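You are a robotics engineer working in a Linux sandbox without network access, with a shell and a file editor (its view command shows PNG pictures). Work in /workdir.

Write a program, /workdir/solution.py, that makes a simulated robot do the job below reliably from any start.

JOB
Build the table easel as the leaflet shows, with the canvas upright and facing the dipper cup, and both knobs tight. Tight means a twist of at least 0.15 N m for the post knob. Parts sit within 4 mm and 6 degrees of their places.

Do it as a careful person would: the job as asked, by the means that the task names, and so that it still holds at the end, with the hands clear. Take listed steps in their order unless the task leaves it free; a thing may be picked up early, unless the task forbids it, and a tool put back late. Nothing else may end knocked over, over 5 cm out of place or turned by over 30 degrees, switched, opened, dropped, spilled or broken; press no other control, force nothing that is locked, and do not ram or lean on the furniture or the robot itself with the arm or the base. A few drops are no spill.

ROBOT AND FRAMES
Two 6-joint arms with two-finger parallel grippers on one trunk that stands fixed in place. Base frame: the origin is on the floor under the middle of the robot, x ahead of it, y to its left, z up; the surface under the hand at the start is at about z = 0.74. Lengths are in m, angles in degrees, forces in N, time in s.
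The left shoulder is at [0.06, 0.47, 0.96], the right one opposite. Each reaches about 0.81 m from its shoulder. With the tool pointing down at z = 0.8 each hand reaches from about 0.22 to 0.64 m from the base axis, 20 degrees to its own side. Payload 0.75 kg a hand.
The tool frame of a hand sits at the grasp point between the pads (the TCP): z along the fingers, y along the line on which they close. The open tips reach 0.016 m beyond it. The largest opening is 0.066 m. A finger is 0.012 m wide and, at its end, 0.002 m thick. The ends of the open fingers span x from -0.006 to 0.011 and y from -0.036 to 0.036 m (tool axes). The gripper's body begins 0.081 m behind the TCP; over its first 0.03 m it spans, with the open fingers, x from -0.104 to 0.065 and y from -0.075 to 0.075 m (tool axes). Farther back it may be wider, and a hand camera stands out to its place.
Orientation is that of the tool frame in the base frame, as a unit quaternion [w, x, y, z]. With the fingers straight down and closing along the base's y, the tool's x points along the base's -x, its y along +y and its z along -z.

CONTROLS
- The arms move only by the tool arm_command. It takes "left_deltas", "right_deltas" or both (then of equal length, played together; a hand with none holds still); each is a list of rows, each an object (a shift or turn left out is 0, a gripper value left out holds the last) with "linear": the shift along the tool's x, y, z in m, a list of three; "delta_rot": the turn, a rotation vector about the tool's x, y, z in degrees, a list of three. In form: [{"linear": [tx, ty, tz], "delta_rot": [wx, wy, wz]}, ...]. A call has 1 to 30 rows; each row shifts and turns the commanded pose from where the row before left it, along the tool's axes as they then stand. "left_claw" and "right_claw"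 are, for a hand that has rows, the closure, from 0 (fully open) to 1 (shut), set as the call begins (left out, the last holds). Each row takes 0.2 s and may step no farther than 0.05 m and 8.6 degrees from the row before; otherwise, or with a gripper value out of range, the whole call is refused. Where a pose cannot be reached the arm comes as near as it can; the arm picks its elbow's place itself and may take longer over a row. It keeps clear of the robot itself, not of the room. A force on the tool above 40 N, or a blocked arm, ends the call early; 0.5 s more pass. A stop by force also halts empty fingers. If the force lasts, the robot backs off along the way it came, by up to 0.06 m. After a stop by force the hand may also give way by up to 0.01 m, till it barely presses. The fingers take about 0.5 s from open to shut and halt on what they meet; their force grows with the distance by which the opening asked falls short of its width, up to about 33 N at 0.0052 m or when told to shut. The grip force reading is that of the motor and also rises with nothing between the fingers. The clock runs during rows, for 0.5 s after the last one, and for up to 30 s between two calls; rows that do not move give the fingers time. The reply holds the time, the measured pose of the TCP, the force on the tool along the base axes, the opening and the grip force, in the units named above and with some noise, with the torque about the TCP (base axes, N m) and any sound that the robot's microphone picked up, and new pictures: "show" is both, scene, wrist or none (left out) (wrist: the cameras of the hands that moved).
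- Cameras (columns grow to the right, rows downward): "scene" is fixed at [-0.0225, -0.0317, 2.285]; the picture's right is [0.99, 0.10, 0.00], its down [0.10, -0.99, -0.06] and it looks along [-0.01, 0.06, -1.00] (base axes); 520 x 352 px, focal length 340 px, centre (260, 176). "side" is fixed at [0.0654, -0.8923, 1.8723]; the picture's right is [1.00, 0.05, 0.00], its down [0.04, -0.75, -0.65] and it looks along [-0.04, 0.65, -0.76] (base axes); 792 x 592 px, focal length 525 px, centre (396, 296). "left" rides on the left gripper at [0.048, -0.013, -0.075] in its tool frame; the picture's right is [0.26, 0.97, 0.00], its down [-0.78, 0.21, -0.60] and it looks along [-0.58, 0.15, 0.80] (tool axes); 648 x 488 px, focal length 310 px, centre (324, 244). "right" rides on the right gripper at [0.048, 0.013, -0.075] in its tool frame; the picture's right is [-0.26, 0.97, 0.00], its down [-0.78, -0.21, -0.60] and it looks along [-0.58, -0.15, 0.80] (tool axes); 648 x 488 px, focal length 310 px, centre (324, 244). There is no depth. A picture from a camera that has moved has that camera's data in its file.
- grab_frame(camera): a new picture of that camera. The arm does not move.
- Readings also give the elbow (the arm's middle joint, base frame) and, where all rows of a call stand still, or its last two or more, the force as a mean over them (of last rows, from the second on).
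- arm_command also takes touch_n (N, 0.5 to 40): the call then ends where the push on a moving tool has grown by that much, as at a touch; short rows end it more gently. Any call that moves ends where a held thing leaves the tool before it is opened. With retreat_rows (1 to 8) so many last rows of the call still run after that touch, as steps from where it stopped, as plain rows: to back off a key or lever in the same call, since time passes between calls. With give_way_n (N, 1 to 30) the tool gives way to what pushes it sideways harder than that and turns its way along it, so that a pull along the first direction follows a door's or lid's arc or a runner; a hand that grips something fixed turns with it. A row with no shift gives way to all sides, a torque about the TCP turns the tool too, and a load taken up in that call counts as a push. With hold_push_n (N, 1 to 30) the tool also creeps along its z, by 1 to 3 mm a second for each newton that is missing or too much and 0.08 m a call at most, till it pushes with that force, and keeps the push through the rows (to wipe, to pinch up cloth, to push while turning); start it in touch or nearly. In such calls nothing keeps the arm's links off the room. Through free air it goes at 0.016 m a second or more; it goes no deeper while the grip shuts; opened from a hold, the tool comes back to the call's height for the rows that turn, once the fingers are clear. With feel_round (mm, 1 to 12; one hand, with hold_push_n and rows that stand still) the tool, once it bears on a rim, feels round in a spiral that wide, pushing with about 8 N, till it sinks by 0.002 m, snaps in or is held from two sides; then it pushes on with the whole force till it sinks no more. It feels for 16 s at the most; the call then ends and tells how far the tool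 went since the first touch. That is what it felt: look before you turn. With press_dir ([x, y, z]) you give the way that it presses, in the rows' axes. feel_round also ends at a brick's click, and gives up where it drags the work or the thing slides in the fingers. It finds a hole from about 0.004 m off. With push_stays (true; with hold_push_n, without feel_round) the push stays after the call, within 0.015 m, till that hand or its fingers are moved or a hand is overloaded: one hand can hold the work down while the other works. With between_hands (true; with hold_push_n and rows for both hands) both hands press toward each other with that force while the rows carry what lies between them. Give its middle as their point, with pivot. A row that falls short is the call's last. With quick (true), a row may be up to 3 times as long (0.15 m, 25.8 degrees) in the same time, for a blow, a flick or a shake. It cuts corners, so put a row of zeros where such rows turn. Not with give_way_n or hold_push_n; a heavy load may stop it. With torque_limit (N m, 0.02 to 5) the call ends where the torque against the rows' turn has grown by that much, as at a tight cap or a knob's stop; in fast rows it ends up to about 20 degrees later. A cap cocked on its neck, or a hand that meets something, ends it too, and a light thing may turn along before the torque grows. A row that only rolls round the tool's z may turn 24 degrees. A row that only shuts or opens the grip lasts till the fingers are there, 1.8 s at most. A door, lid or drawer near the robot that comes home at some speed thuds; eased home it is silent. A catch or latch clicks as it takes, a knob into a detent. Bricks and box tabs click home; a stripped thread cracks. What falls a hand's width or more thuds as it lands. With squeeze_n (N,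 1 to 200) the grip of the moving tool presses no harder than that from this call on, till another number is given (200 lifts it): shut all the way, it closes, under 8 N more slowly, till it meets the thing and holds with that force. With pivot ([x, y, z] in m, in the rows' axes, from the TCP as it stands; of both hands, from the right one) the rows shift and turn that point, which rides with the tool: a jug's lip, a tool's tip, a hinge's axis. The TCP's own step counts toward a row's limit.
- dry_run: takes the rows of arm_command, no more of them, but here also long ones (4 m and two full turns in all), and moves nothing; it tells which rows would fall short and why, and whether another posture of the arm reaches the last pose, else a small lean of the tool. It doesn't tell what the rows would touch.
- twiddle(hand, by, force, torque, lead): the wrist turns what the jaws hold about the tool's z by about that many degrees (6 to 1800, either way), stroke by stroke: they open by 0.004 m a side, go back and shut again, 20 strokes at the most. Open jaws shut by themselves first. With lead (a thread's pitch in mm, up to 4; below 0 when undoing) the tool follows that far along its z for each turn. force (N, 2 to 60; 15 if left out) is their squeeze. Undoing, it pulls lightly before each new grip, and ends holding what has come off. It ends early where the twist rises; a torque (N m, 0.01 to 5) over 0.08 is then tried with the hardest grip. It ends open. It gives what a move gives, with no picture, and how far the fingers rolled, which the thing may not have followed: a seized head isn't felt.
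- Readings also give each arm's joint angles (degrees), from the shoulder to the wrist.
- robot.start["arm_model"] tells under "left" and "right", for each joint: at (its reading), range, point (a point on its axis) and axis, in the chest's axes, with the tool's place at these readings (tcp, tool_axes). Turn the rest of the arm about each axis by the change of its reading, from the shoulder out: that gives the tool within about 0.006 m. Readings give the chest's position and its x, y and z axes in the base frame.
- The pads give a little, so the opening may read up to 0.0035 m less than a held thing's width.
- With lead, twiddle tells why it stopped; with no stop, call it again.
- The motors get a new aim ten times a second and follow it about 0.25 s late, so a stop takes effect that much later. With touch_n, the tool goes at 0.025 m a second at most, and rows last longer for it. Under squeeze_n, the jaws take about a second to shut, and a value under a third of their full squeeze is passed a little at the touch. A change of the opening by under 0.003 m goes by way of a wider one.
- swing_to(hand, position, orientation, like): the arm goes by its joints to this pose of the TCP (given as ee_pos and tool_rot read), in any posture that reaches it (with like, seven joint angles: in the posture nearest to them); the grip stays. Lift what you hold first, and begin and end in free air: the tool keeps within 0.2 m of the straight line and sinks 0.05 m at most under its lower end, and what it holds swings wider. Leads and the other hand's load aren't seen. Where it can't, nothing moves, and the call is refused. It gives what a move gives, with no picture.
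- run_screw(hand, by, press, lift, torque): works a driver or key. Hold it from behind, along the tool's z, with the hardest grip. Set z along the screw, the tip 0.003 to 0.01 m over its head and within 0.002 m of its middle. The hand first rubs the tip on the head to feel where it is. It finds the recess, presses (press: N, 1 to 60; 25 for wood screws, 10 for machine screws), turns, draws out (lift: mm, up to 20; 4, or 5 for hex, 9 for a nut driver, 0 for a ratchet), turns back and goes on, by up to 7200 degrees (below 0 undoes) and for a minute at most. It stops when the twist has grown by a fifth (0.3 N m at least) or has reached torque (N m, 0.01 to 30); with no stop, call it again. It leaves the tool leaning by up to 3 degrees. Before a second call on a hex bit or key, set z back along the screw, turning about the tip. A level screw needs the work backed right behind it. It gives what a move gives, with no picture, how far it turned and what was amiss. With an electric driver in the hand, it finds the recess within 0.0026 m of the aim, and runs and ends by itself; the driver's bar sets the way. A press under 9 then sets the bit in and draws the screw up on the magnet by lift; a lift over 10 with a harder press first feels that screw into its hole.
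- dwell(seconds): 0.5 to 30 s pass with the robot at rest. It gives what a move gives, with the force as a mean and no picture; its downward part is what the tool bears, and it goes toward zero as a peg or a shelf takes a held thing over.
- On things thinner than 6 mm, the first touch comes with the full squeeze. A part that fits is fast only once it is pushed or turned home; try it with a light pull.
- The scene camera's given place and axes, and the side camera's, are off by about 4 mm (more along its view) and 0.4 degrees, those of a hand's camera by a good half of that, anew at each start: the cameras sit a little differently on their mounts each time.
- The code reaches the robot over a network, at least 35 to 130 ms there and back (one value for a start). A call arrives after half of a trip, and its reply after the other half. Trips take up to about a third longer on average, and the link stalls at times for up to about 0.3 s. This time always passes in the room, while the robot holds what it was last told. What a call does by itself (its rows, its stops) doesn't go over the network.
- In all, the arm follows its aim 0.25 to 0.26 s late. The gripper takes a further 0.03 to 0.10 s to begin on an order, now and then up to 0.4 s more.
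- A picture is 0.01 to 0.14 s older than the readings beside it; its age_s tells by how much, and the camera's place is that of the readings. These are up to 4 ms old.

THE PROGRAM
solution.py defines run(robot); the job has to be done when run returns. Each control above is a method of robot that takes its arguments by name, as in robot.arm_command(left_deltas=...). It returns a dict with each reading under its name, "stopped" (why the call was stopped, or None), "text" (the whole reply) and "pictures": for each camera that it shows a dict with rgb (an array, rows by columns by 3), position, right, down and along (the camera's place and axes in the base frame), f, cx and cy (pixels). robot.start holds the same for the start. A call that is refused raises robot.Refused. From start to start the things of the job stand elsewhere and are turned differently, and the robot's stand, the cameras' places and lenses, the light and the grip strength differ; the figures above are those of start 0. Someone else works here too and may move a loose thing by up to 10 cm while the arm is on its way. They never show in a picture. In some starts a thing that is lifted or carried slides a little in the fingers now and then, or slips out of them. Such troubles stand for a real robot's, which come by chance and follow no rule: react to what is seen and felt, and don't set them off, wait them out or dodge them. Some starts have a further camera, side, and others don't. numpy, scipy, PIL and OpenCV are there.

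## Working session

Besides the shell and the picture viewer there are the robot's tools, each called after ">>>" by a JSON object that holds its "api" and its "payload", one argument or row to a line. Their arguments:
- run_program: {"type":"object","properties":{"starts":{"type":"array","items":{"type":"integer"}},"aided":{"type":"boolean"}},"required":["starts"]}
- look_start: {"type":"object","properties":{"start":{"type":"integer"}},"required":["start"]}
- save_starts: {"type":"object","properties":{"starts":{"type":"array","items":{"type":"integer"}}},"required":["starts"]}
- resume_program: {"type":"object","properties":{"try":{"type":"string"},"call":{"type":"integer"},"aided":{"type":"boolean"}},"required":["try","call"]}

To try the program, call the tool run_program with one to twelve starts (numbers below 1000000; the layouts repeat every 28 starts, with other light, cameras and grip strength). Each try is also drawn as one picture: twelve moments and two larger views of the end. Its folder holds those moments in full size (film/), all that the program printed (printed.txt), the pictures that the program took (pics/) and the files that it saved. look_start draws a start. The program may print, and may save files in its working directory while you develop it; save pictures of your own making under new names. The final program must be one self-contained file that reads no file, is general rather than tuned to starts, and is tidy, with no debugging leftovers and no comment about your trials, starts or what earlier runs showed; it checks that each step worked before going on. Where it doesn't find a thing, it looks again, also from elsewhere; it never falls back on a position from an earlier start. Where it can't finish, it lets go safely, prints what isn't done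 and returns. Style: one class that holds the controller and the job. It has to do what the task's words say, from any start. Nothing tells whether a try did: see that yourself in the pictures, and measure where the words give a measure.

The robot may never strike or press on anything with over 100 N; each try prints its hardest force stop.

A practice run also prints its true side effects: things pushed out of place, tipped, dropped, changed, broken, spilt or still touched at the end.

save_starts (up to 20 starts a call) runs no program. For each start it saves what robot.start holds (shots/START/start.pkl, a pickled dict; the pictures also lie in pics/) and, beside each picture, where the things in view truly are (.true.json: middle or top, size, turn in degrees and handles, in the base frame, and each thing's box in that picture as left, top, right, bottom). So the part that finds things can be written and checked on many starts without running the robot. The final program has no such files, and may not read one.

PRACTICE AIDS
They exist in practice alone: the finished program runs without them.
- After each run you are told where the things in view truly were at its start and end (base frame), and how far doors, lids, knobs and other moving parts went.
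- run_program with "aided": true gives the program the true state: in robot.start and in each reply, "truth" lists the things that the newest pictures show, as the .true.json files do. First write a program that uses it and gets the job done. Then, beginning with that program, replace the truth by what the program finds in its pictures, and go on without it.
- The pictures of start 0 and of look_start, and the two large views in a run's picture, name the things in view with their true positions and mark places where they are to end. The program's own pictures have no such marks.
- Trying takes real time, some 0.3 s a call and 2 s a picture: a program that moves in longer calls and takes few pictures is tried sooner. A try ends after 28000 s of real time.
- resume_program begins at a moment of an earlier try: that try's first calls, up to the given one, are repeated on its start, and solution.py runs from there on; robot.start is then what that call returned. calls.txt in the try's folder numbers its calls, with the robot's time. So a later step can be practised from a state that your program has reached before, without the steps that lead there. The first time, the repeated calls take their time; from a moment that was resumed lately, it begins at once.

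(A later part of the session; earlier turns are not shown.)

```bash
cd /workdir && cat src/a_geometry.py src/b_arm.py src/c_models.py
```

```text
"""Builds the table easel with two arms, guided by the two hand cameras.

Lengths are in millimetres and angles in degrees; a pose is a 4 x 4 matrix.
"""
import contextlib
import functools
import itertools
import operator
from types import SimpleNamespace as Record

import cv2
import numpy as np
from scipy.linalg import block_diag
from scipy.optimize import least_squares
from scipy.spatial.distance import cdist
from scipy.spatial.transform import Rotation

TABLE = 740.0
X, Y, Z = 0, 1, 2
first, second = operator.itemgetter(0), operator.itemgetter(1)


# ---------------------------------------------------------------- poses

def turn(axis, degrees):
    """Rotations about a coordinate axis, one for each angle given."""
    angle = np.radians(np.asarray(degrees, float))
    i, j = (axis + 1) % 3, (axis + 2) % 3
    pose = np.zeros(angle.shape + (4, 4))
    pose[..., axis, axis] = pose[..., 3, 3] = 1
    pose[..., i, i] = pose[..., j, j] = np.cos(angle)
    pose[..., j, i] = np.sin(angle)
    pose[..., i, j] = -np.sin(angle)
    return pose


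def shift(x, y, z):
    offset = np.stack(np.broadcast_arrays(x, y, z), -1)
    pose = np.tile(np.eye(4), offset.shape[:-1] + (1, 1))
    pose[..., :3, 3] = offset
    return pose


def twist(motion):
    """The pose for a shift followed by a rotation vector."""
    motion = np.array(motion, float)
    pose = shift(motion[..., 0], motion[..., 1], motion[..., 2])
    rotations = Rotation.from_rotvec(motion[..., 3:].reshape(-1, 3), degrees=True)
    pose[..., :3, :3] = rotations.as_matrix().reshape(pose.shape[:-2] + (3, 3))
    return pose


def untwist(pose):
    rotations = Rotation.from_matrix(pose[..., :3, :3].reshape(-1, 3, 3))
    vectors = rotations.as_rotvec(degrees=True).reshape(pose.shape[:-2] + (3,))
    return np.concatenate([pose[..., :3, 3], vectors], -1)


def inv(pose):
    return np.linalg.inv(pose)


def apply(pose, points):
    return points @ np.swapaxes(pose[..., :3, :3], -1, -2) + pose[..., None, :3, 3]


def norm(vectors):
    return np.sqrt(np.einsum("...i,...i", vectors, vectors))


def unit(vectors):
    return vectors / (norm(vectors)[..., None] + 1e-9)


def wrap(degrees):
    return (degrees + 180) % 360 - 180


def heading(pose):
    return np.degrees(np.arctan2(pose[..., 1, 0], pose[..., 0, 0]))


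def on_table(x, y, yaw):
    return shift(x, y, TABLE) @ turn(Z, yaw)


def grid(*axes):
    """All combinations of the given values, one in each row."""
    return np.array(list(itertools.product(*map(np.atleast_1d, axes))), float)


def span(limit, step):
    return np.arange(-(limit // step), limit // step + 1) * step


def batches(count, size):
    return [slice(i, i + size) for i in range(0, count, size)]


def sample(items, count):
    """At most so many of the items, evenly spread."""
    items = list(items)
    return items[::len(items) // count + 1]


def beyond_boxes(columns, boxes):
    """By axis, box and point: how far points, given as columns, lie outside the boxes."""
    low, high = boxes.T[0::2, :, None], boxes.T[1::2, :, None]
    return np.maximum(low - columns[:, None], columns[:, None] - high)


# ---------------------------------------------------------------- the arms

HANDS = ("left", "right")
SIDE = {"left": -1, "right": 1}
SHOULDER = {"left": (60, 470, 960), "right": (60, -470, 960)}
CAMERA = {"left": twist([47.6, -12.6, -74.8, -31.16, -23.97, 72.48]),
          "right": twist([47.6, 12.6, -74.8, -25.67, -33.37, 100.87])}
LOWEST = np.array([-60, -95, 24, -168, -100, -168])
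HIGHEST = np.array([150, 69, 160, 168, 121, 168])
PARKED = np.array([10.0, -30, 95, 0, 100, 0])
TRAVEL = np.array([7, 7, 6, 3, 3, 1.5])  # how far a degree of each joint moves hand or load
FULL_OPENING = 66.0
PAD = (3.0, 0.0, 6.0)
STAND_ZONES = np.array([(-400, 180, -800, 800, 0, 845), (-400, 185, 350, 590, 0, 865),
                        (-400, 185, -590, -350, 0, 865), (-400, 145, 385, 555, 0, 1010),
                        (-400, 145, -555, -385, 0, 1010), (-400, 20, -80, 80, 0, 2000)])

# One finger, y counted outward from its pad: two convex pieces as its camera sees it.
FINGER_OUTLINE = (
    np.array([(-2, 0, 16), (8, 0, 16), (8, 2, 16), (-14, 2, -60), (18, 24, -32), (-10, 60, -60)]),
    np.array([(4, 2, -30), (24, 27, -40), (28, 26, -49), (0, 3, -60), (0, 60, -60)]))
# Balls (x, y, z, radius) that fill a finger, and the rest of the right hand.
FINGER_BALLS = np.array([
    (0, 2, 14, 2), (6, 2, 14, 2), (0, 3, 7, 4), (7, 3, 7, 4), (-1, 5, -3, 6), (8, 5, -3, 6),
    (-1, 8, -15, 8), (10, 8, -15, 8), (-2, 13, -30, 12), (14, 13, -30, 12),
    (-8, 16, -48, 15), (17, 16, -44, 15)], float)
HAND_BALLS = np.vstack([
    grid((-8, 8), span(60, 15), -81, 17),
    grid((50, 60), 13, (-77, -88), 9), [(32, 13, -85, 7)],
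    [(x, y, z, 11) for x, z in ((-99, -113), (-103, -120), (-85, -120), (-74, -129), (-55, -126))
     for y in (-11, 0, 11)],
    [(-14, 0, -112, 30), (-5, 0, -145, 32), (0, 0, -175, 36), (0, 0, -205, 42)]])


def links(hand, joints):
    """Poses of the upper arm, the forearm and the tool."""
    side, q = SIDE[hand], np.moveaxis(np.asarray(joints, float), -1, 0)
    upper = shift(*SHOULDER[hand]) @ turn(Z, side * q[0]) @ turn(Y, q[1])
    fore = upper @ shift(60, 0, 300) @ turn(Y, q[2] - 90)
    wrist = fore @ shift(300, 0, 0) @ turn(X, side * q[3]) @ turn(Y, q[4]) @ turn(X, side * q[5])
    return upper, fore, wrist @ shift(200, 0, 0) @ turn(Y, 90)


def tool_pose(hand, joints):
    return links(hand, joints)[2]


def joint_angles(hand, tool, bend):
    """Joints for tool poses, with the wrist bent up (-1) or down (+1); NaN out of reach."""
    side, upper, fore = SIDE[hand], np.hypot(60, 300), 300.0
    wrist = tool[..., :3, 3] - 200 * tool[..., :3, 2] - SHOULDER[hand]
    cosine = (norm(wrist) ** 2 - upper ** 2 - fore ** 2) / (2 * upper * fore)
    elbow = np.arccos(np.where(abs(cosine) <= 1, cosine, np.nan))
    crank = np.arctan2(60, 300)
    swivel = np.degrees(np.arctan2(wrist[..., 1], wrist[..., 0]))
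    q2 = np.degrees(np.arctan2(norm(wrist[..., :2]), wrist[..., 2]) - crank
                    - np.arctan2(fore * np.sin(elbow), upper + fore * np.cos(elbow)))
    q3 = np.degrees(elbow + crank)
    m = turn(Y, 90 - q2 - q3) @ turn(Z, -swivel) @ tool @ turn(Y, -90)
    q4 = np.degrees(np.arctan2(bend * m[..., 1, 0], -bend * m[..., 2, 0]))
    q5 = np.degrees(np.arccos(np.clip(m[..., 0, 0], -1, 1))) * bend
    q6 = np.degrees(np.arctan2(bend * m[..., 0, 1], bend * m[..., 0, 2]))
    return np.stack([side * swivel, q2, q3, side * q4, q5, side * q6], -1)


def slack(joints):
    """Degrees left to the nearest joint limit or to a straight wrist; below 0 if unusable."""
    room = np.minimum(joints - LOWEST, HIGHEST - joints).min(-1)
    return np.nan_to_num(np.minimum(room, abs(joints[..., 4]) - 14), nan=-1.0)


def lag(hand, joints, way):
    """How far the soft joints come to rest from their aim after turning the given way."""
    upper, fore, tool = links(hand, joints)
    shoulder, elbow, wrist = upper[:3, 3], fore[:3, 3], tool[:3, 3] - 200 * tool[:3, 2]
    roll = SIDE[hand] * np.array([fore[:3, 0], tool[:3, 2]])
    pitch = (fore @ turn(X, SIDE[hand] * joints[3]))[:3, 1]
    axes = np.array([(0, 0, 1), upper[:3, 1], upper[:3, 1], roll[0], pitch, roll[1]])
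    pivots = np.array([shoulder, shoulder, elbow, wrist, wrist, wrist])
    weights = ((2, 7.8, 0.3 * shoulder + 0.7 * elbow), (3, 7.4, 0.45 * elbow + 0.55 * wrist),
               (6, 6.4, wrist + tool[:3, :3] @ (-12, 0, 75)))
    load = np.zeros(6)
    for bearers, newtons, centre in weights:
        torques = np.cross(centre - pivots, (0, 0, -newtons / 1000))
        load[:bearers] += (torques * axes).sum(1)[:bearers]
    sag = (0, .15, .15, 0, -.1, 0) + load * (0, .148, .087, 1.1, .9, 2)
    friction = (.14, .2, .05, .24, .24, .2) + abs(load) * (0, .094, .148, .2, 0, 0)
    return sag - way * friction


def hand_balls(hand, opening):
    finger = FINGER_BALLS + (0, opening / 2, 0, 0)
    return np.vstack([finger, finger * (1, -1, 1, 1), HAND_BALLS * (1, SIDE[hand], 1, 1)])


def moved_balls(pose, balls):
    centres = apply(pose, balls[:, :3])
    return np.concatenate([centres, np.broadcast_to(balls[:, 3:], centres.shape[:-1] + (1,))], -1)


def stand_gap(hand, joints, opening):
    """How far the hand stays out of the zones that the robot keeps clear round its own stand."""
    side = opening / 2
    corners = np.vstack([grid((-6, 11), (-side - 3, side + 3), 16, 0),
                         grid((-20, 26), (-side - 25, side + 25), -45, 0),
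                         grid((-20, 20), span(75, 75), -81, 0), hand_balls(hand, opening)[-21:]])
    points = apply(tool_pose(hand, joints), corners[:, :3])
    beyond = beyond_boxes(points.reshape(-1, 3).T, STAND_ZONES).max(0).min(0)
    return (beyond.reshape(points.shape[:-1]) - corners[:, 3]).min(-1)


# ---------------------------------------------------------------- shapes of the things
# A box is (x0, x1, y0, y1, z0, z1). An edge is (start, end, facing, bulge): it shows only from the
# side that it faces, and with a bulge it is the outline of a cylinder round the line given.

def edge(start, end, facing=(0, 0, 0), bulge=0):
    return [(start, end, facing, bulge)]


def rim(box, z):
    corners = [(box[0], box[2], z), (box[1], box[2], z), (box[1], box[3], z), (box[0], box[3], z)]
    return sum((edge(corners[i - 1], corners[i]) for i in range(4)), [])


def uprights(box):
    return sum((edge((x, y, box[4]), (x, y, box[5])) for x in box[:2] for y in box[2:4]), [])


def wireframe(box):
    return rim(box, box[4]) + rim(box, box[5]) + uprights(box)


def ring(x, y, z, radius, facing=0):
    """A level circle; facing 1 or -1 keeps only its near or its far half."""
    angles = np.linspace(0, 2 * np.pi, 21)
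    rays = np.c_[np.cos(angles), np.sin(angles), 0 * angles]
    points = (x, y, z) + radius * 1.004 * rays
    return sum((edge(points[i], points[i + 1], facing * (rays[i] + rays[i + 1]))
                for i in range(20)), [])


def flanks(radius, z0, z1):
    return sum((edge((0, 0, z0), (0, 0, z1), bulge=side * radius) for side in (-1, 1)), [])


def block(half_x, half_y, z0, z1, x=0, y=0):
    return (x - half_x, x + half_x, y - half_y, y + half_y, z0, z1)


def carve(box, pockets):
    """The boxes that are left of a box with the pockets cut out."""
    pieces = [list(box)]
    for pocket in pockets:
        rest = []
        for piece in pieces:
            if any(pocket[i] >= piece[i + 1] or pocket[i + 1] <= piece[i] for i in (0, 2, 4)):
                rest.append(piece)
                continue
            for i in range(6):
                if (pocket[i] - piece[i]) * (-1) ** i > 0:
                    rest.append(piece[:i ^ 1] + [pocket[i]] + piece[(i ^ 1) + 1:])
                    piece[i] = pocket[i]
        pieces = rest
    return pieces


def shape(edges, bounds, solids=None, spacing=3.0, rounding=0.0, **traits):
    """A model: points along its edges with the outer faces that they lie on, boxes that bound it
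    and boxes that block the view."""
    rows = []
    for start, end, facing, bulge in edges:
        line = np.subtract(end, start)
        count = max(1, int(norm(line) / spacing))
        weight = min(1.0, (6 / count) ** 0.8)
        rows += [[*(start + line * (i + 1) / (count + 1)), *unit(line), *facing, bulge, weight]
                 for i in range(count)]
    rows, bounds = np.array(rows), np.array(bounds, float)
    balls = []
    for low, high in zip(bounds[:, 0::2], bounds[:, 1::2]):
        radius = min(high - low) / 2
        cells = [np.linspace(a + radius, b - radius, int(np.ceil((b - a) / radius / 1.6 - 0.3)))
                 for a, b in zip(low, high)]
        balls.append(grid(*cells, radius))
    low, high = bounds[:, 0::2].min(0), bounds[:, 1::2].max(0)
    faces = 1.0 * np.isclose(rows[:, :3], high) - np.isclose(rows[:, :3], low)
    return Record(points=rows[:, :3], along=rows[:, 3:6], facing=rows[:, 6:9], bulge=rows[:, 9],
                  faces=faces, rounding=rounding * (norm(faces) > 1.1),
                  weight=rows[:, 10], bounds=bounds, balls=np.vstack(balls),
                  solids=bounds if solids is None else np.array(solids, float),
                  middle=(low + high) / 2, size=high - low, **traits)


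def carved(body, pockets, **traits):
    edges = wireframe(body)
    for pocket in pockets:
        edges += wireframe(pocket)
    open_ended = [pocket[:4] + (pocket[4] or -1, pocket[5] + 1) for pocket in pockets]
    return shape(edges, [body], carve(body, open_ended), **traits)


POSTS_AT = (-80, 80)
POST_LINE = 22.0
PLATE, BLOCK_TOP = 20.3, 37.7
WOOD_LENGTH, POST_LENGTH = 186.0, 210.0
RECESS_AT = -44.0


def foot_shape():
    boxes = [block(109.9, 74.9, 5, PLATE)]
    boxes += [block(17.7, 29.6, PLATE, BLOCK_TOP, x, POST_LINE) for x in POSTS_AT]
    edges = sum(map(wireframe, boxes), []) + ring(0, RECESS_AT, PLATE, 20.3)
    for x in POSTS_AT:
        edges += rim(block(7.3, 7.3, 0, 0, x, POST_LINE), BLOCK_TOP)
    return shape(edges, boxes, spacing=4.0, period=360)


def post_shape():
    wood, stud = block(7, 7, 0, WOOD_LENGTH), block(3, 3, WOOD_LENGTH, POST_LENGTH)
    shaft, ends = block(7, 7, 2, WOOD_LENGTH - 3.3), block(5.6, 5.6, 0, WOOD_LENGTH)
    edges = wireframe(shaft) + rim(ends, 0) + rim(ends, WOOD_LENGTH)
    return shape(edges + flanks(2.85, WOOD_LENGTH, POST_LENGTH - 3), [wood, stud], [shaft, ends],
                 spacing=2.0, period=90)


def rail_shape():
    body = block(100, 12, 0, 12)
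    return shape(wireframe(body) + ring(-80, 0, 12, 3.6) + ring(80, 0, 12, 3.6), [body], period=180)


def round_shape(edges, solids, radius, height):
    bounds = [block(radius * a, radius * b, 0, height) for a, b in ((1, .4), (.75, .75), (.4, 1))]
    return shape(edges, bounds, solids, period=15)


def knob_shape():
    edges, cores = ring(0, 0, 16, 12.75) + ring(0, 0, 16, 3.45), []
    for r, z0, z1 in ((12.75, 4.7, 16), (8, 0, 4.7)):
        edges += ring(0, 0, z0, r, 1) + flanks(r, z0, z1)
        cores += [block(r * a, r * b, z0, z1) for a, b in ((.95, .26), (.7, .7), (.26, .95))]
    return round_shape(edges, cores, 12.75, 16)


def cup_shape():
    """Hollow, so that its floor shows from the open end alone."""
    rings = ring(0, 0, 28, 19) + ring(0, 0, 28, 18.2) + ring(0, 0, 2, 18) + ring(0, 0, 0, 19)
    circle = 18.35 * turn(Z, np.arange(0, 360, 1.5))[:, :2, X]
    wall = [block(0.28, 0.28, 0, 28, x, y) for x, y in circle]
    floor = [block(x, y, 0, 2) for x, y in circle[1:60]]
    return round_shape(rings + flanks(19, 0, 28), wall + floor, 19, 28)


def leaflet_shape():
    """A sheet that leans back on its stand, filled out with steps."""
    corners = [(-210, -96, 1), (210, -96, 1), (210, 57, 265), (-210, 57, 265)]
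    edges = sum((edge(corners[i - 1], corners[i]) for i in range(4)), [])
    steps = np.array([(-210, 210, -97 + 19 * i, 97, 0, 33.3 * (i + 1)) for i in range(8)])
    return shape(edges, steps, steps + (2, -2, 22, -36, 0, -2), spacing=8.0, period=360)


def holes(y, height):
    return [block(7.5, 7.5, 0, height, x, y) for x in POSTS_AT]


SHAPES = {
    "foot": foot_shape(),
    "post": post_shape(),
    "collar": carved(block(13, 13, 0, 26), [block(7.7, 7.7, 0, 26)], spacing=2.0, rounding=1.0,
                     period=90),
    "ledge": carved(block(100, 24, 0, 16), holes(10, 16) + [
        block(61, 9, 11.5, 16, y=10), block(90, 6, 12, 16, y=-12)], period=360),
    "canvas": carved(block(60, 8, 0, 90), [], period=360),
    "clamp": carved(block(100, 14, 0, 16), holes(0, 16) + [block(61, 9, 0, 4)], period=180),
    "rail": rail_shape(),
    "knob": knob_shape(),
    "cup": cup_shape(),
    "leaflet": leaflet_shape(),
    "holder": carved(block(60, 40, 0, 26), [block(8, 8, 6, 26, x) for x in (-35, 35)], period=180),
    "rest": carved(block(50, 30, 0, 16), [], period=180),
}


def obstacle(*boxes):
    boxes = np.array(boxes, float)
    low, high = boxes[:, 0::2].min(0), boxes[:, 1::2].max(0)
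    model = Record(bounds=boxes, solids=boxes[:0], middle=(low + high) / 2, size=high - low)
    return Record(kind="obstacle", shape=model, pose=np.eye(4), seat=None)


TABLE_TOP = obstacle((-400, 1500, -1500, 1500, 0, TABLE))
PLATFORM_FRONT = 168
PLATFORM = obstacle((-400, PLATFORM_FRONT, -800, 800, 0, 830))
UNSEEN = obstacle((170, 1000, -900, 900, 0, 960), (570, 1000, -900, 900, 0, 1010))


def gaps(balls, things):
    """For each set of balls, the least distance to the things, up to 40."""
    columns = np.ascontiguousarray(balls.reshape(-1, 4).T)
    centres, radii = columns[:3], columns[3]
    least = np.full(len(radii), 40.0)
    for thing in things:
        axes, model = thing.pose[:3, :3], thing.shape
        middle, reach = axes @ model.middle + thing.pose[:3, 3], abs(axes) @ model.size / 2 + 40
        near = np.arange(len(radii))
        for axis in (Z, Y, X):
            near = near[abs(centres[axis, near] - middle[axis]) - radii[near] < reach[axis]]
        if len(near):
            local = axes.T @ (centres[:, near] - thing.pose[:3, 3:])
            squares = (np.maximum(beyond_boxes(local, model.bounds), 0) ** 2).sum(0).min(0)
            least[near] = np.minimum(least[near], np.sqrt(squares) - radii[near])
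    return least.reshape(balls.shape[:-1]).min(-1)


def gaps_between(balls, others):
    """For each set of balls, the least distance to the other balls."""
    apart = (cdist(others[:, :3], balls[..., :3].reshape(-1, 3)) - others[:, 3:]).min(0)
    return (apart.reshape(balls.shape[:-1]) - balls[..., 3]).min(-1)


def gap_to(thing, others, poses=None):
    """The least distance from a thing, at its own pose or at each of these, to the others."""
    return gaps(moved_balls(thing.pose if poses is None else poses, thing.shape.balls), others)
```

```bash
cd /workdir && cat src/d_vision.py src/d_xsearch.py src/f_afind.py
```

```text
# ---------------------------------------------------------------- seeing

def firmness(*play):
    """How firmly a camera or a thing is held, from its play along and about its own axes."""
    return np.diag(1 / np.array(play))


STEADY = firmness(.25, .25, .25, .07, .07, .07)
ADRIFT = firmness(2, 2, 2, .4, .4, .4)
UNKNOWN = firmness(30, 30, 30, 8, 8, 8)
ASKEW = firmness(4, 4, 4, 2, 2, 2)
ON_TABLE = firmness(8, 8, .7, .2, .2, 8)
ON_SITE = firmness(3, 3, 1.5, .4, .4, 1.5)
MOUNTED = firmness(.4, .4, .5, .4, .4, 1.5)
BETWEEN_PADS = firmness(2, .7, 2, .6, 2, .6)
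GRAZING = 0.12


def project(view, points):
    """Pixels of points given in the camera's frame."""
    return points[..., :2] / np.maximum(points[..., 2:], 5) * view.focal + view.centre


def finger_free(view, mount, opening):
    """The pixels that the hand's own fingers leave free."""
    covered = np.zeros(view.image.shape[:2], np.uint8)
    for piece, side in itertools.product(FINGER_OUTLINE, (-1, 1)):
        pixels = project(view, apply(inv(mount), (piece + (0, opening / 2, 0)) * (1, side, 1)))
        cv2.fillConvexPoly(covered, cv2.convexHull(pixels.round().astype(np.int32)), 1)
    return cv2.dilate(covered, np.ones((13, 13), np.uint8)) == 0


def blocked(points, eye, things, balls):
    """Which points are hidden from the eye by the things or by the balls."""
    rays = points - eye

    def meeting(centres, radii):
        ahead = (centres - eye) @ unit(rays).T
        depth = np.clip(ahead, 0, norm(rays))
        return (norm(centres - eye) ** 2 - radii ** 2)[:, None] < depth * (2 * ahead - depth)

    balls = np.reshape(balls, (-1, 4))
    hidden = meeting(balls[:, :3], balls[:, 3] + 2).any(0)
    middles = np.array([thing.pose[:3] @ (*thing.shape.middle, 1) for thing in things])
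    reaches = norm(np.array([thing.shape.size for thing in things])) / 2
    for thing, near in zip(things, meeting(middles, reaches)):
        if near.any():
            axes, boxes = thing.pose[:3, :3].T, thing.shape.solids
            start, way = axes @ (eye - thing.pose[:3, 3]), (axes @ rays[near].T)[:, None] + 1e-9
            a, b = ((corner - start).T[..., None] / way
                    for corner in (boxes[:, 0::2] + 0.03, boxes[:, 1::2] - 0.03))
            enter, leave = np.minimum(a, b).max(0), np.maximum(a, b).min(0)
            hidden[near] |= ((leave > np.maximum(enter, 0)) & (enter < 1)).any(0)
    return hidden


def outline(view, thing, scene):
    """The thing's edge points that the view should show, with their pixels and normals there.
    Of a face that is seen at a grazing angle, only the silhouette counts."""
    model, relative = thing.shape, inv(view.pose) @ thing.pose
    sight = unit(inv(relative)[:3, 3] - model.points)
    aside, aspect = unit(np.cross(model.along, sight)), model.faces * sight
    silhouette = (aspect < 0).any(1)
    sharp = model.points + model.bulge[:, None] * aside
    sideways = aside * (aside * model.faces).sum(1)[:, None]
    outward = np.where(silhouette[:, None], sideways, model.faces)
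    points = sharp + model.rounding[:, None] * (unit(outward) - model.faces)
    seen = apply(relative, points)
    pixels = project(view, seen)
    height, width = view.free.shape
    shown = ((seen[:, 2] > 20) & (pixels > 4).all(1) & (pixels < (width - 5, height - 5)).all(1)
             & ((model.facing * sight).sum(1) >= 0)
             & (silhouette | ~((aspect > 0) & (aspect < GRAZING)).any(1)))
    shown[shown] = view.free[tuple(pixels[shown].round().astype(int).T[::-1])]
    screens = [thing] + [other for other in scene if other is not thing]
    shown[shown] = ~blocked(apply(thing.pose, sharp[shown]), view.pose[:3, 3], screens, view.balls)
    ahead = project(view, apply(relative, points + model.along)) - pixels
    shown &= norm(ahead) > 0.1
    return Record(points=points[shown], along=model.along[shown], pixels=pixels[shown],
                  weight=(model.weight * np.minimum(norm(ahead), 1))[shown],
                  normals=unit(ahead[shown, ::-1] * (-1, 1)))


def seek_edges(view, pixels, normals, reach):
    """Offsets along the normals to the best edge within reach, and the edges' contrast."""
    steps = np.arange(-reach - 1, reach + 1.01, 0.5)
    colours = 0
    for aside in (-1.5, 0, 1.5):
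        spots = (pixels + aside * normals[:, ::-1] * (1, -1))[:, None]
        spots = (spots + steps[:, None] * normals[:, None]).astype(np.float32)
        colours = colours + 1.0 * cv2.remap(view.image, spots, None, cv2.INTER_LINEAR,
                                            borderMode=cv2.BORDER_REPLICATE)
    slope = norm(colours[:, 2:] - colours[:, :-2]) / 1.73 / (colours.mean((1, 2))[:, None] + 75)
    before, here, after, steps = slope[:, :-2], slope[:, 1:-1], slope[:, 2:], steps[2:-2]
    merit = ((here >= before) & (here > after)) * np.minimum(here, 0.15 + 0.1 * here)
    best = np.arange(len(pixels)), (merit * np.exp(-0.8 * (steps / reach) ** 2)).argmax(1)
    curve = np.minimum(before[best] - 2 * here[best] + after[best], -1e-6)
    return steps[best[1]] + 0.25 * np.clip((before[best] - after[best]) / curve, -1, 1), merit[best]


def edge_maps(image, free, spread):
    """Edge strength in per cent, for each of twelve directions of the edge's normal."""
    light = np.log(image.astype(np.float32) + 25)
    gx, gy = (cv2.Sobel(light, cv2.CV_32F, *order) / 8 for order in ((1, 0), (0, 1)))
    xx, xy, yy = (np.einsum("ijk,ijk->ij", a, b) for a, b in ((gx, gx), (gx, gy), (gy, gy)))
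    strength = np.minimum(1000 * np.sqrt(xx + yy), 100) * free
    direction, brush = np.arctan2(2 * xy, xx - yy), np.ones((spread, spread), np.uint8)
    shares = (np.clip(4 * np.cos(direction - k * np.pi / 6) - 2.6, 0, 1) for k in range(12))
    maps = (cv2.dilate((strength * share).astype(np.uint8), brush) for share in shares)
    return np.array([cv2.GaussianBlur(layer, (0, 0), 1) for layer in maps])


def direction_bin(along):
    return np.round(np.arctan2(along[..., 0], -along[..., 1]) * 12 / np.pi).astype(int) % 12


def hunt(views, things, frame, motions, scene):
    """Of these small motions in the given frame, the one that lays the things best on the
    pictures' edges."""
    moves = frame @ twist(motions) @ inv(frame)
    merit = -0.05 * norm(motions)
    for view, thing in itertools.product(views, things):
        seen = outline(view, thing, scene)
        if view.maps is None:
            view.maps = edge_maps(view.image, view.free, 3)
        stride = len(seen.points) // 150 + 1
        points, along, weight = seen.points[::stride], seen.along[::stride], seen.weight[::stride]
        for some in batches(len(moves), 500):
            relative = inv(view.pose) @ moves[some] @ thing.pose
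            pixels = project(view, apply(relative, points))
            ways = direction_bin(project(view, apply(relative, points + along)) - pixels)
            at = np.clip(pixels.round().astype(int), 0, np.array(view.free.shape[::-1]) - 1)
            merit[some] += view.maps[ways, at[..., 1], at[..., 0]] @ weight * stride / 100
    return moves[merit.argmax()]


def carried_over(pose):
    """The matrix that turns a small motion of a frame into that of another frame at this pose."""
    back = pose[:3, :3].T
    lever = np.radians(back @ np.cross(pose[:3, 3], np.eye(3)))
    return np.block([[back, lever], [0 * back, back]])


def fit(views, loose, scene, reaches=(5, 4, 3, 2, 2), view_holds=None):
    """Lays the things' edges on the pictures. `loose` pairs each thing with how firmly it is held:
    to its seat if the foot comes first, else to its present pose.
    Sets each thing's `support`, the share of its edges that were found, and
    `doubt`, the covariance of its pose."""
    items = [thing for thing, _ in loose] + list(views)
    firm = block_diag(*(hold for _, hold in loose), *(view_holds or [STEADY] * len(views)))
    seated = [i for i, (thing, _) in enumerate(loose)
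              if thing.seat is not None and items[0].kind == "foot"]
    expected = np.array([item.pose for item in items])
    for reach in reaches:
        marks = []
        for i, j in itertools.product(range(len(loose)), range(len(loose), len(items))):
            seen = outline(items[j], items[i], scene)
            if len(seen.points):
                offsets, contrast = seek_edges(items[j], seen.pixels, seen.normals, reach)
                seen.pixels += offsets[:, None] * seen.normals
                seen.clear = np.clip(contrast / 0.07, 0, 1) ** 2
                marks.append((i, j, seen))
        for _ in range(3):
            ties = np.eye(len(firm))
            for i in seated:
                expected[i] = items[0].pose @ items[i].seat
                ties[6 * i:6 * i + 6, :6] = -carried_over(items[i].seat)
            strain = untwist(inv(expected) @ np.array([item.pose for item in items])).ravel()
            ties = firm @ ties
            normal, pull = ties.T @ ties, -ties.T @ firm @ strain
            for i, j, seen in marks:
                view, relative = items[j], inv(items[j].pose) @ items[i].pose
                points = apply(relative, seen.points)
                seen.error = ((seen.pixels - project(view, points)) * seen.normals).sum(1)
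                slant = (seen.normals * points[:, :2]).sum(1) / points[:, 2]
                push = np.c_[seen.normals, -slant] * view.focal / points[:, 2:]
                local = push @ relative[:3, :3]
                rates = np.c_[local, np.radians(np.cross(seen.points, local)),
                              -push, -np.radians(np.cross(points, push))]
                weight = seen.weight * seen.clear / (1 + (seen.error / (0.3 * reach)) ** 2)
                at = np.r_[6 * i:6 * i + 6, 6 * j:6 * j + 6]
                normal[np.ix_(at, at)] += rates.T @ (rates * weight[:, None])
                pull[at] += rates.T @ (weight * seen.error)
            for item, step in zip(items, np.linalg.solve(normal, pull).reshape(-1, 6)):
                item.pose = item.pose @ twist(step)
    doubt = inv(normal)
    for i, (thing, _) in enumerate(loose):
        own = [seen for k, _, seen in marks if k == i]
        thing.shown = sum(seen.weight.sum() for seen in own)
        found = sum(seen.weight @ (seen.clear * (abs(seen.error) < 1.2)) for seen in own)
        thing.support = found / (thing.shown + 2)
        thing.doubt = doubt[6 * i:6 * i + 6, 6 * i:6 * i + 6]


# ---------------------------------------------------------------- searching the table

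CELL = 2.0
CELLS = np.dstack(np.meshgrid(np.arange(150, 830, CELL), span(700, CELL), indexing="ij"))
UPRIGHT = 12
CLEAR_MATCH, FAINT_MATCH = 0.3, 0.15


def edge_mosaic(views, level):
    """How well the views agree on an edge at each cell of a level plane: a map for each of twelve
    level directions and one for upright edges."""
    spots = np.dstack([CELLS, np.full(CELLS.shape[:2], TABLE + level)]).astype(np.float32)
    total = np.zeros((13,) + spots.shape[:2], np.float32)
    count = np.full(spots.shape[:2], 0.15, np.float32)
    for view in views:
        pixels = project(view, apply(inv(view.pose).astype(np.float32), spots)).astype(np.float32)
        free = cv2.erode(cv2.remap(view.free.astype(np.uint8), pixels, None, cv2.INTER_NEAREST),
                         np.ones((3, 3), np.uint8))
        rays = spots - view.pose[:3, 3].astype(np.float32)
        weight = free * np.clip((650 - norm(rays)) / 250, 0, 1)
        x, y, width, height = cv2.boundingRect((weight > 0).astype(np.uint8))
        if width and height:
            part = np.s_[..., y:y + height, x:x + width]
            rays = rays[part[1:]]
            plan = cv2.remap(view.image, pixels[part[1:]], None, cv2.INTER_LINEAR)
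            maps = edge_maps(plan, 1, 2).astype(np.int8)
            maps -= np.roll(maps, 6, axis=0) // 2
            radial = np.take_along_axis(maps, direction_bin(rays[None, ..., 1::-1]), 0)
            for layer, added in zip(total[part], [*maps, *radial]):
                layer += added * weight[part]
            count[part] += weight[part]
    return np.array([np.round(layer / count).astype(np.int8) for layer in total])


def mosaics(views):
    return functools.cache(functools.partial(edge_mosaic, views))


def table_front(mosaic):
    """Where the table begins: at the last of the edges that run right across before the robot."""
    across = np.median(mosaic(0)[6, :80, 150:-150], axis=1)
    return CELLS[np.flatnonzero(across > 45).max(initial=0), 0, X]


def template(model, lying):
    """Points of a model that show from above when it lies this way, with directions and weights."""
    thing = Record(shape=model, pose=lying)
    along = model.along @ lying[:3, :3].T
    points = apply(lying, model.points) + model.bulge[:, None] * np.cross(along, (0, 0, 1))
    shown = np.mean([~blocked(points, np.array([x, y, 900]), [thing], [])
                     for x, y in grid((-250, 250), (-250, 250))], axis=0)
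    level = (abs(along[:, 2]) < 0.8) & (shown > 0.6) & ~model.facing.any(1)
    upright = (abs(along[:, 2]) > 0.99) & (points[:, 2] > 40) & (model.bulge == 0)
    weight = np.sqrt(model.weight) * (level + 0.5 * upright)
    picks = np.searchsorted(np.cumsum(weight), np.linspace(0, weight.sum(), 82)[1:-1])
    return points[picks], along[picks]


def likely_poses(mosaic, model, lying, count):
    """The poses at which a model that lies this way fits the table's edge mosaics best."""
    points, along = template(model, lying)
    reach = norm(points[:, :2]).max()
    period = model.period if is_level(lying) else 360
    yaws = np.arange(0, period, min(15, np.degrees(4 / reach)))
    border = int(reach / CELL) + 1
    rows, columns = CELLS.shape[:2]
    levels = [6 * round(z / 6) if z < 40 else 24 * round(z / 24) for z in points[:, 2]]
    best, best_yaw = np.zeros((2, rows, columns), np.float32)
    for yaw in yaws:
        offsets = border - np.round(apply(turn(Z, yaw), points) / CELL).astype(int)
        ways = direction_bin(apply(turn(Z, yaw), along)[:, 1::-1])
        ways[abs(along[:, 2]) > 0.9] = UPRIGHT
        merit = np.zeros((rows + 2 * border, columns + 2 * border), np.int16)
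        for z, way, (i, j, _) in zip(levels, ways, offsets):
            merit[i:i + rows, j:j + columns] += mosaic(z)[way]
        merit = merit[border:-border, border:-border] / np.float32(100 * len(points))
        best_yaw[merit > best] = yaw
        best = np.maximum(best, merit)
    apart = 9 + 2 * int(reach / 25)
    peaks = np.argwhere((best == cv2.dilate(best, np.ones((apart, apart), np.uint8))) & (best > 0))
    peaks = peaks[np.argsort(-best[tuple(peaks.T)])[:count]]
    return [(best[i, j], on_table(*CELLS[i, j], best_yaw[i, j]) @ lying) for i, j in peaks]


def is_level(pose):
    return pose[Z, Z] > 0.999


def roll_of(pose):
    """The quarter turns about its x axis by which a thing lies rolled over, in degrees."""
    return 90 * np.round(np.degrees(np.arctan2(pose[Z, Y], pose[Z, Z])) / 90)


def lying_poses(model, rolls, pitches=0, heights=0):
    """Poses of a model over a level spot: rolled over, propped up at one end or raised."""
    roll, pitch, height = grid(rolls, pitches, heights).T
    poses = turn(Y, pitch) @ turn(X, roll) @ shift(*-model.middle)
    return shift(0, 0, height - apply(poses, model.points)[..., Z].min(-1)) @ poses


def support_at(pose):
    """How firmly its support holds a thing at this pose."""
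    return ON_TABLE if is_level(pose) else ASKEW


def best_views(views, thing, scene, count=6):
    return sorted(views, key=lambda view: -outline(view, thing, scene).weight.sum())[:count]


def colour_of(views, thing, points, scene):
    """The colour at these points of a thing, relative to the middling colour of each picture."""
    points, colours = apply(thing.pose, points), []
    for view in views:
        pixels = project(view, apply(inv(view.pose), points)).round().astype(int)
        shown = ((pixels >= 0) & (pixels < view.free.shape[::-1])).all(1)
        shown &= ~blocked(points, view.pose[:3, 3], scene + [thing], view.balls)
        at, middling = tuple(pixels[shown].T[::-1]), np.median(view.image[view.free][::17], axis=0)
        colours.append(view.image[at][view.free[at]] / middling)
    return np.vstack(colours)



    # ------------------------------------------------------------ finding the things

    def look_down_at(self, arm, spots, distance=380):
        """Views of spots on the table from high above."""
        views = []
        for x, y in spots:
            if self.go_and_see(arm, np.array([(x, y, TABLE)]), (distance,), (65, 77, 89)):
                views += self.look(arm)
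        return views

    def overview(self, arm):
        side = -SIDE[arm.hand]
        views = self.look_down_at(arm, ((290, 350 * side), (560, 370 * side),
                                        (600, 100 * side), (300, 70 * side)))
        self.swing(arm, PARKED)
        return views

    def sight_foot(self, arm):
        """Looks about until this arm's camera, still uncorrected, shows the foot well."""
        spots = [(400, 50), (520, -50), (400, -150), (450, 200), (330, -30), (580, 100)]
        matches = [(0, None, None, None)]
        for spot in ([self.foot.pose[:2, 3]] if self.foot else []) + spots:
            for view in self.look_down_at(arm, [spot]):
                for _, place in likely_poses(mosaics([view]), SHAPES["foot"], np.eye(4), 2):
                    foot = foot_in_view(view, place)
                    matches.append((foot.support * min(foot.shown / 100, 1), view, foot, place))
            merit, view, foot, place = max(matches, key=first)
            if merit > 0.75:
                break
        if merit < 0.6:
            raise RuntimeError("the easel's foot was not found")
        self.foot = self.foot or new_thing("foot", place)
        self.note_sighting(view, foot, self.foot.pose)
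        self.swing(arm, PARKED)

    def circle_foot(self, arm):
        """Sights the foot from seven postures that differ as much as they can."""
        joints, _ = self.viewpoints(arm, self.foot.pose[:3, 3], (340, 380), (50, 60, 70, 80, 89))
        joints = self.random.permutation(joints)[:1500]
        joints = joints[self.clearance(arm, joints) > 20]
        postures, views = [joints[norm(joints - arm.joints).argmin()]], []
        while len(postures) < 7:
            apart = norm((joints[:, None] - np.array(postures)) * (1, 1, 1, .6, .8, .4)).min(1)
            postures.append(joints[apart.argmax()])
        while postures:
            self.swing(arm, postures.pop(norm(np.array(postures) - arm.joints).argmin()))
            views += self.look(arm)
            view, foot = views[-1], new_thing("foot", self.foot.pose)
            turns = grid(0, 0, 0, span(6, .5), span(6, .5), span(6, 2))
            foot = foot_in_view(view, hunt([view], [foot], view.pose, turns, []) @ foot.pose)
            self.note_sighting(view, foot, self.sightings[0].place)
        return views

    def survey(self):
        """Learns the arms' errors from views of the foot, then finds everything on the table."""
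        self.things, self.foot, self.sightings, views = [UNSEEN], None, [], []
        self.park()
        for arm in self.arms.values():
            self.sight_foot(arm)
        self.calibrate()
        for arm in self.arms.values():
            views += self.circle_foot(arm) + self.overview(arm)
        misfits = self.calibrate()
        if len(misfits) < 10 or np.median(misfits) > 3:
            return False
        for view in views:
            tune = self.arms[view.hand].tune
            view.pose = tuned_tool(view.hand, tune, view.joints) @ tuned_mount(view.hand, tune)
        self.find_kit(views)
        return True

    def find_kit(self, views):
        """Finds all things in these views. A part that does not show clearly waits until the others
        have their places, and is looked for from elsewhere if it hardly shows at all."""
        self.things, mosaic, wanted = [self.foot], mosaics(views), list(KIT)
        for least in (CLEAR_MATCH, 0):
            for kind in tuple(wanted):
                thing = self.find(kind, ways_to_lie(kind)[0][0], views, mosaic)
                if thing.merit >= least or kind not in LOOSE:
                    self.add(thing, views)
                    wanted.remove(kind)
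        self.front = max(table_front(mosaic), self.extent(X)[0] - 70)
        self.table_ends = self.fence()
        self.things.append(self.table_ends)
        for part in self.loose_parts():
            if part.merit < FAINT_MATCH:
                self.seek(part)

    def extent(self, axis):
        """From where to where the job's own things lie."""
        values = np.hstack([apply(thing.pose, thing.shape.points)[:, axis] for thing in self.things
                            if thing.kind not in ("leaflet", "obstacle")])
        return values.min(), values.max()

    def fence(self):
        """The two ends of the table, where other work lies."""
        right, left = self.extent(Y)
        return obstacle((170, 1000, max(450, left + 50), 900, 0, 830),
                        (170, 1000, -900, min(-450, right - 50), 0, 830))

    def no_ground(self, overhang):
        """Where nothing may be put."""
        off_the_edge = obstacle((-400, self.front - overhang, -900, 900, 0, 830))
        return [PLATFORM, self.table_ends, off_the_edge]

    def find(self, kind, lying, views, mosaic, middle=(450, 0), reach=(600, 560)):
        """The best match for a thing of this kind that lies this way, clear of known things."""
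        matches = [new_thing(kind, np.eye(4))]
        likely = [(merit / (1 + norm((pose[:2, 3] - middle) / reach) ** 8), pose)
                  for merit, pose in likely_poses(mosaic, SHAPES[kind], lying, 300)]
        for merit, pose in sorted(likely, key=first, reverse=True):
            if pose[X, 3] < PLATFORM_FRONT + 7 or gap_to(new_thing(kind, pose), self.things) < -3:
                continue
            if kind == "leaflet":
                slides = grid(span(100, 3), 0, 0, 0, 0, 0)
                leaflet = new_thing(kind, pose)
                nearest = best_views(views, leaflet, self.things, 4)
                pose = hunt(nearest, [leaflet], pose, slides, self.things) @ pose
            for flip in TWO_WAYS[:1 + (kind == "ledge")]:
                thing = new_thing(kind, pose @ turn(Z, flip))
                scene = self.things + [new_thing(part.kind, pose @ part.seat)
                                       for part in self.mounted() if kind == "foot"]
                fit(best_views(views, thing, scene), [(thing, support_at(pose))], scene,
                    (5, 4, 3, 2))
                thing.merit = merit * thing.support ** 2
                matches.append(thing)
            if len(matches) > 10:
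                break
        return max(matches, key=lambda thing: thing.merit)

    def add(self, thing, views):
        """Takes a thing into the scene, with what belongs to it."""
        if thing.kind == "canvas":
            painted = []
            for side in (-1, 1):
                face = grid(span(50, 5), 8.5 * side, range(25, 85, 5))
                red, _, blue = colour_of(views, thing, face, self.things).T + 0.01
                painted.append((np.log(blue / red) > 0.3).sum() / (len(blue) + 20))
            thing.pose = thing.pose @ turn(Z, 180 * np.argmax(painted))
            self.things.append(new_thing("rest", on_table(*thing.pose[:2, 3], heading(thing.pose))))
        self.things.append(thing)
        if thing.kind == "foot":
            self.foot = thing
            self.set_easel(thing.pose)
            self.things += self.mounted()
        if thing.kind == "holder":
            posts = [new_thing("post", thing.pose @ shift(x, 0, 6)) for x in (-35, 35)]
            for post in posts:
                nearest = best_views(views, post, self.things)
                fit(nearest, [(post, ON_TABLE)], self.things, (4, 3, 2))
            self.things += sorted(posts, key=lambda post: post.support)[len(self.mounted("post")):]

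    def belongings(self, thing):
        """What stands on a thing or under it, and so moves with it."""
        kinds = {"post": ("holder", "post"), "canvas": ("rest",)}.get(thing.kind, ())
        others = [other for other in self.things if other.kind in kinds and other.seat is None]
        return self.mounted() if thing is self.foot else others

    def locate(self, thing, views):
        """Finds a thing near its supposed place. Raises LookupError if it is gone."""
        yaws = {15: 0, 90: span(24, 3)}.get(thing.shape.period, span(10, 1))
        before, held = thing.pose, any(arm.load is thing for arm in self.arms.values())
        plane = before if held else before @ turn(X, -roll_of(before))
        thing.pose = hunt(views, [thing], plane, grid(span(9, 1), span(9, 1), 0, 0, 0, yaws),
                          self.things) @ before
        fit(views, [(thing, support_at(before))], self.things, (4, 3, 2, 2))
        if thing.support < 0.4:
            thing.pose = before
            raise LookupError(f"the {thing.kind} is not where it was", thing)

    def seek(self, lost):
        """Looks for a thing that has moved: round its last place, then all over the table."""
        x, y = lost.pose[:2, 3]
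        group = [lost, *self.belongings(lost)]
        top = TABLE + 30 + max(thing.shape.size[Z] for thing in group)
        guard = obstacle((x - 200, x + 200, y - 200, y + 200, 0, top))
        if all(arm.load is None or arm.load is lost for arm in self.arms.values()):
            self.withdraw()
        fences = [thing for thing in self.things if thing.kind == "obstacle"]
        known = without(self.things, *group, *fences)
        kind, views = "holder" if lost.kind == "post" else lost.kind, []
        for wide in (False, True):
            self.things = known + fences + [guard]
            self.park()
            if wide:
                views += sum(map(self.overview, self.free_arms()), [])
            else:
                nearest = min(self.free_arms(), key=lambda arm: SIDE[arm.hand] * y)
                views += self.look_down_at(nearest, grid((x - 40, x + 40), (y - 40, y + 40)),
                                           max(320, top - TABLE + 150))
            self.things, mosaic = list(known), mosaics(views)
            for lyings in ways_to_lie(kind):
                found = max((self.find(kind, lying, views, mosaic, (x, y), 800 if wide else 200)
                             for lying in lyings), key=lambda thing: thing.merit * thing.shown)
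                if found.merit > (FAINT_MATCH if wide else CLEAR_MATCH):
                    self.add(found, views)
                    return self.things.append(self.fence())
        raise RuntimeError(f"the {lost.kind} was not found again")
```

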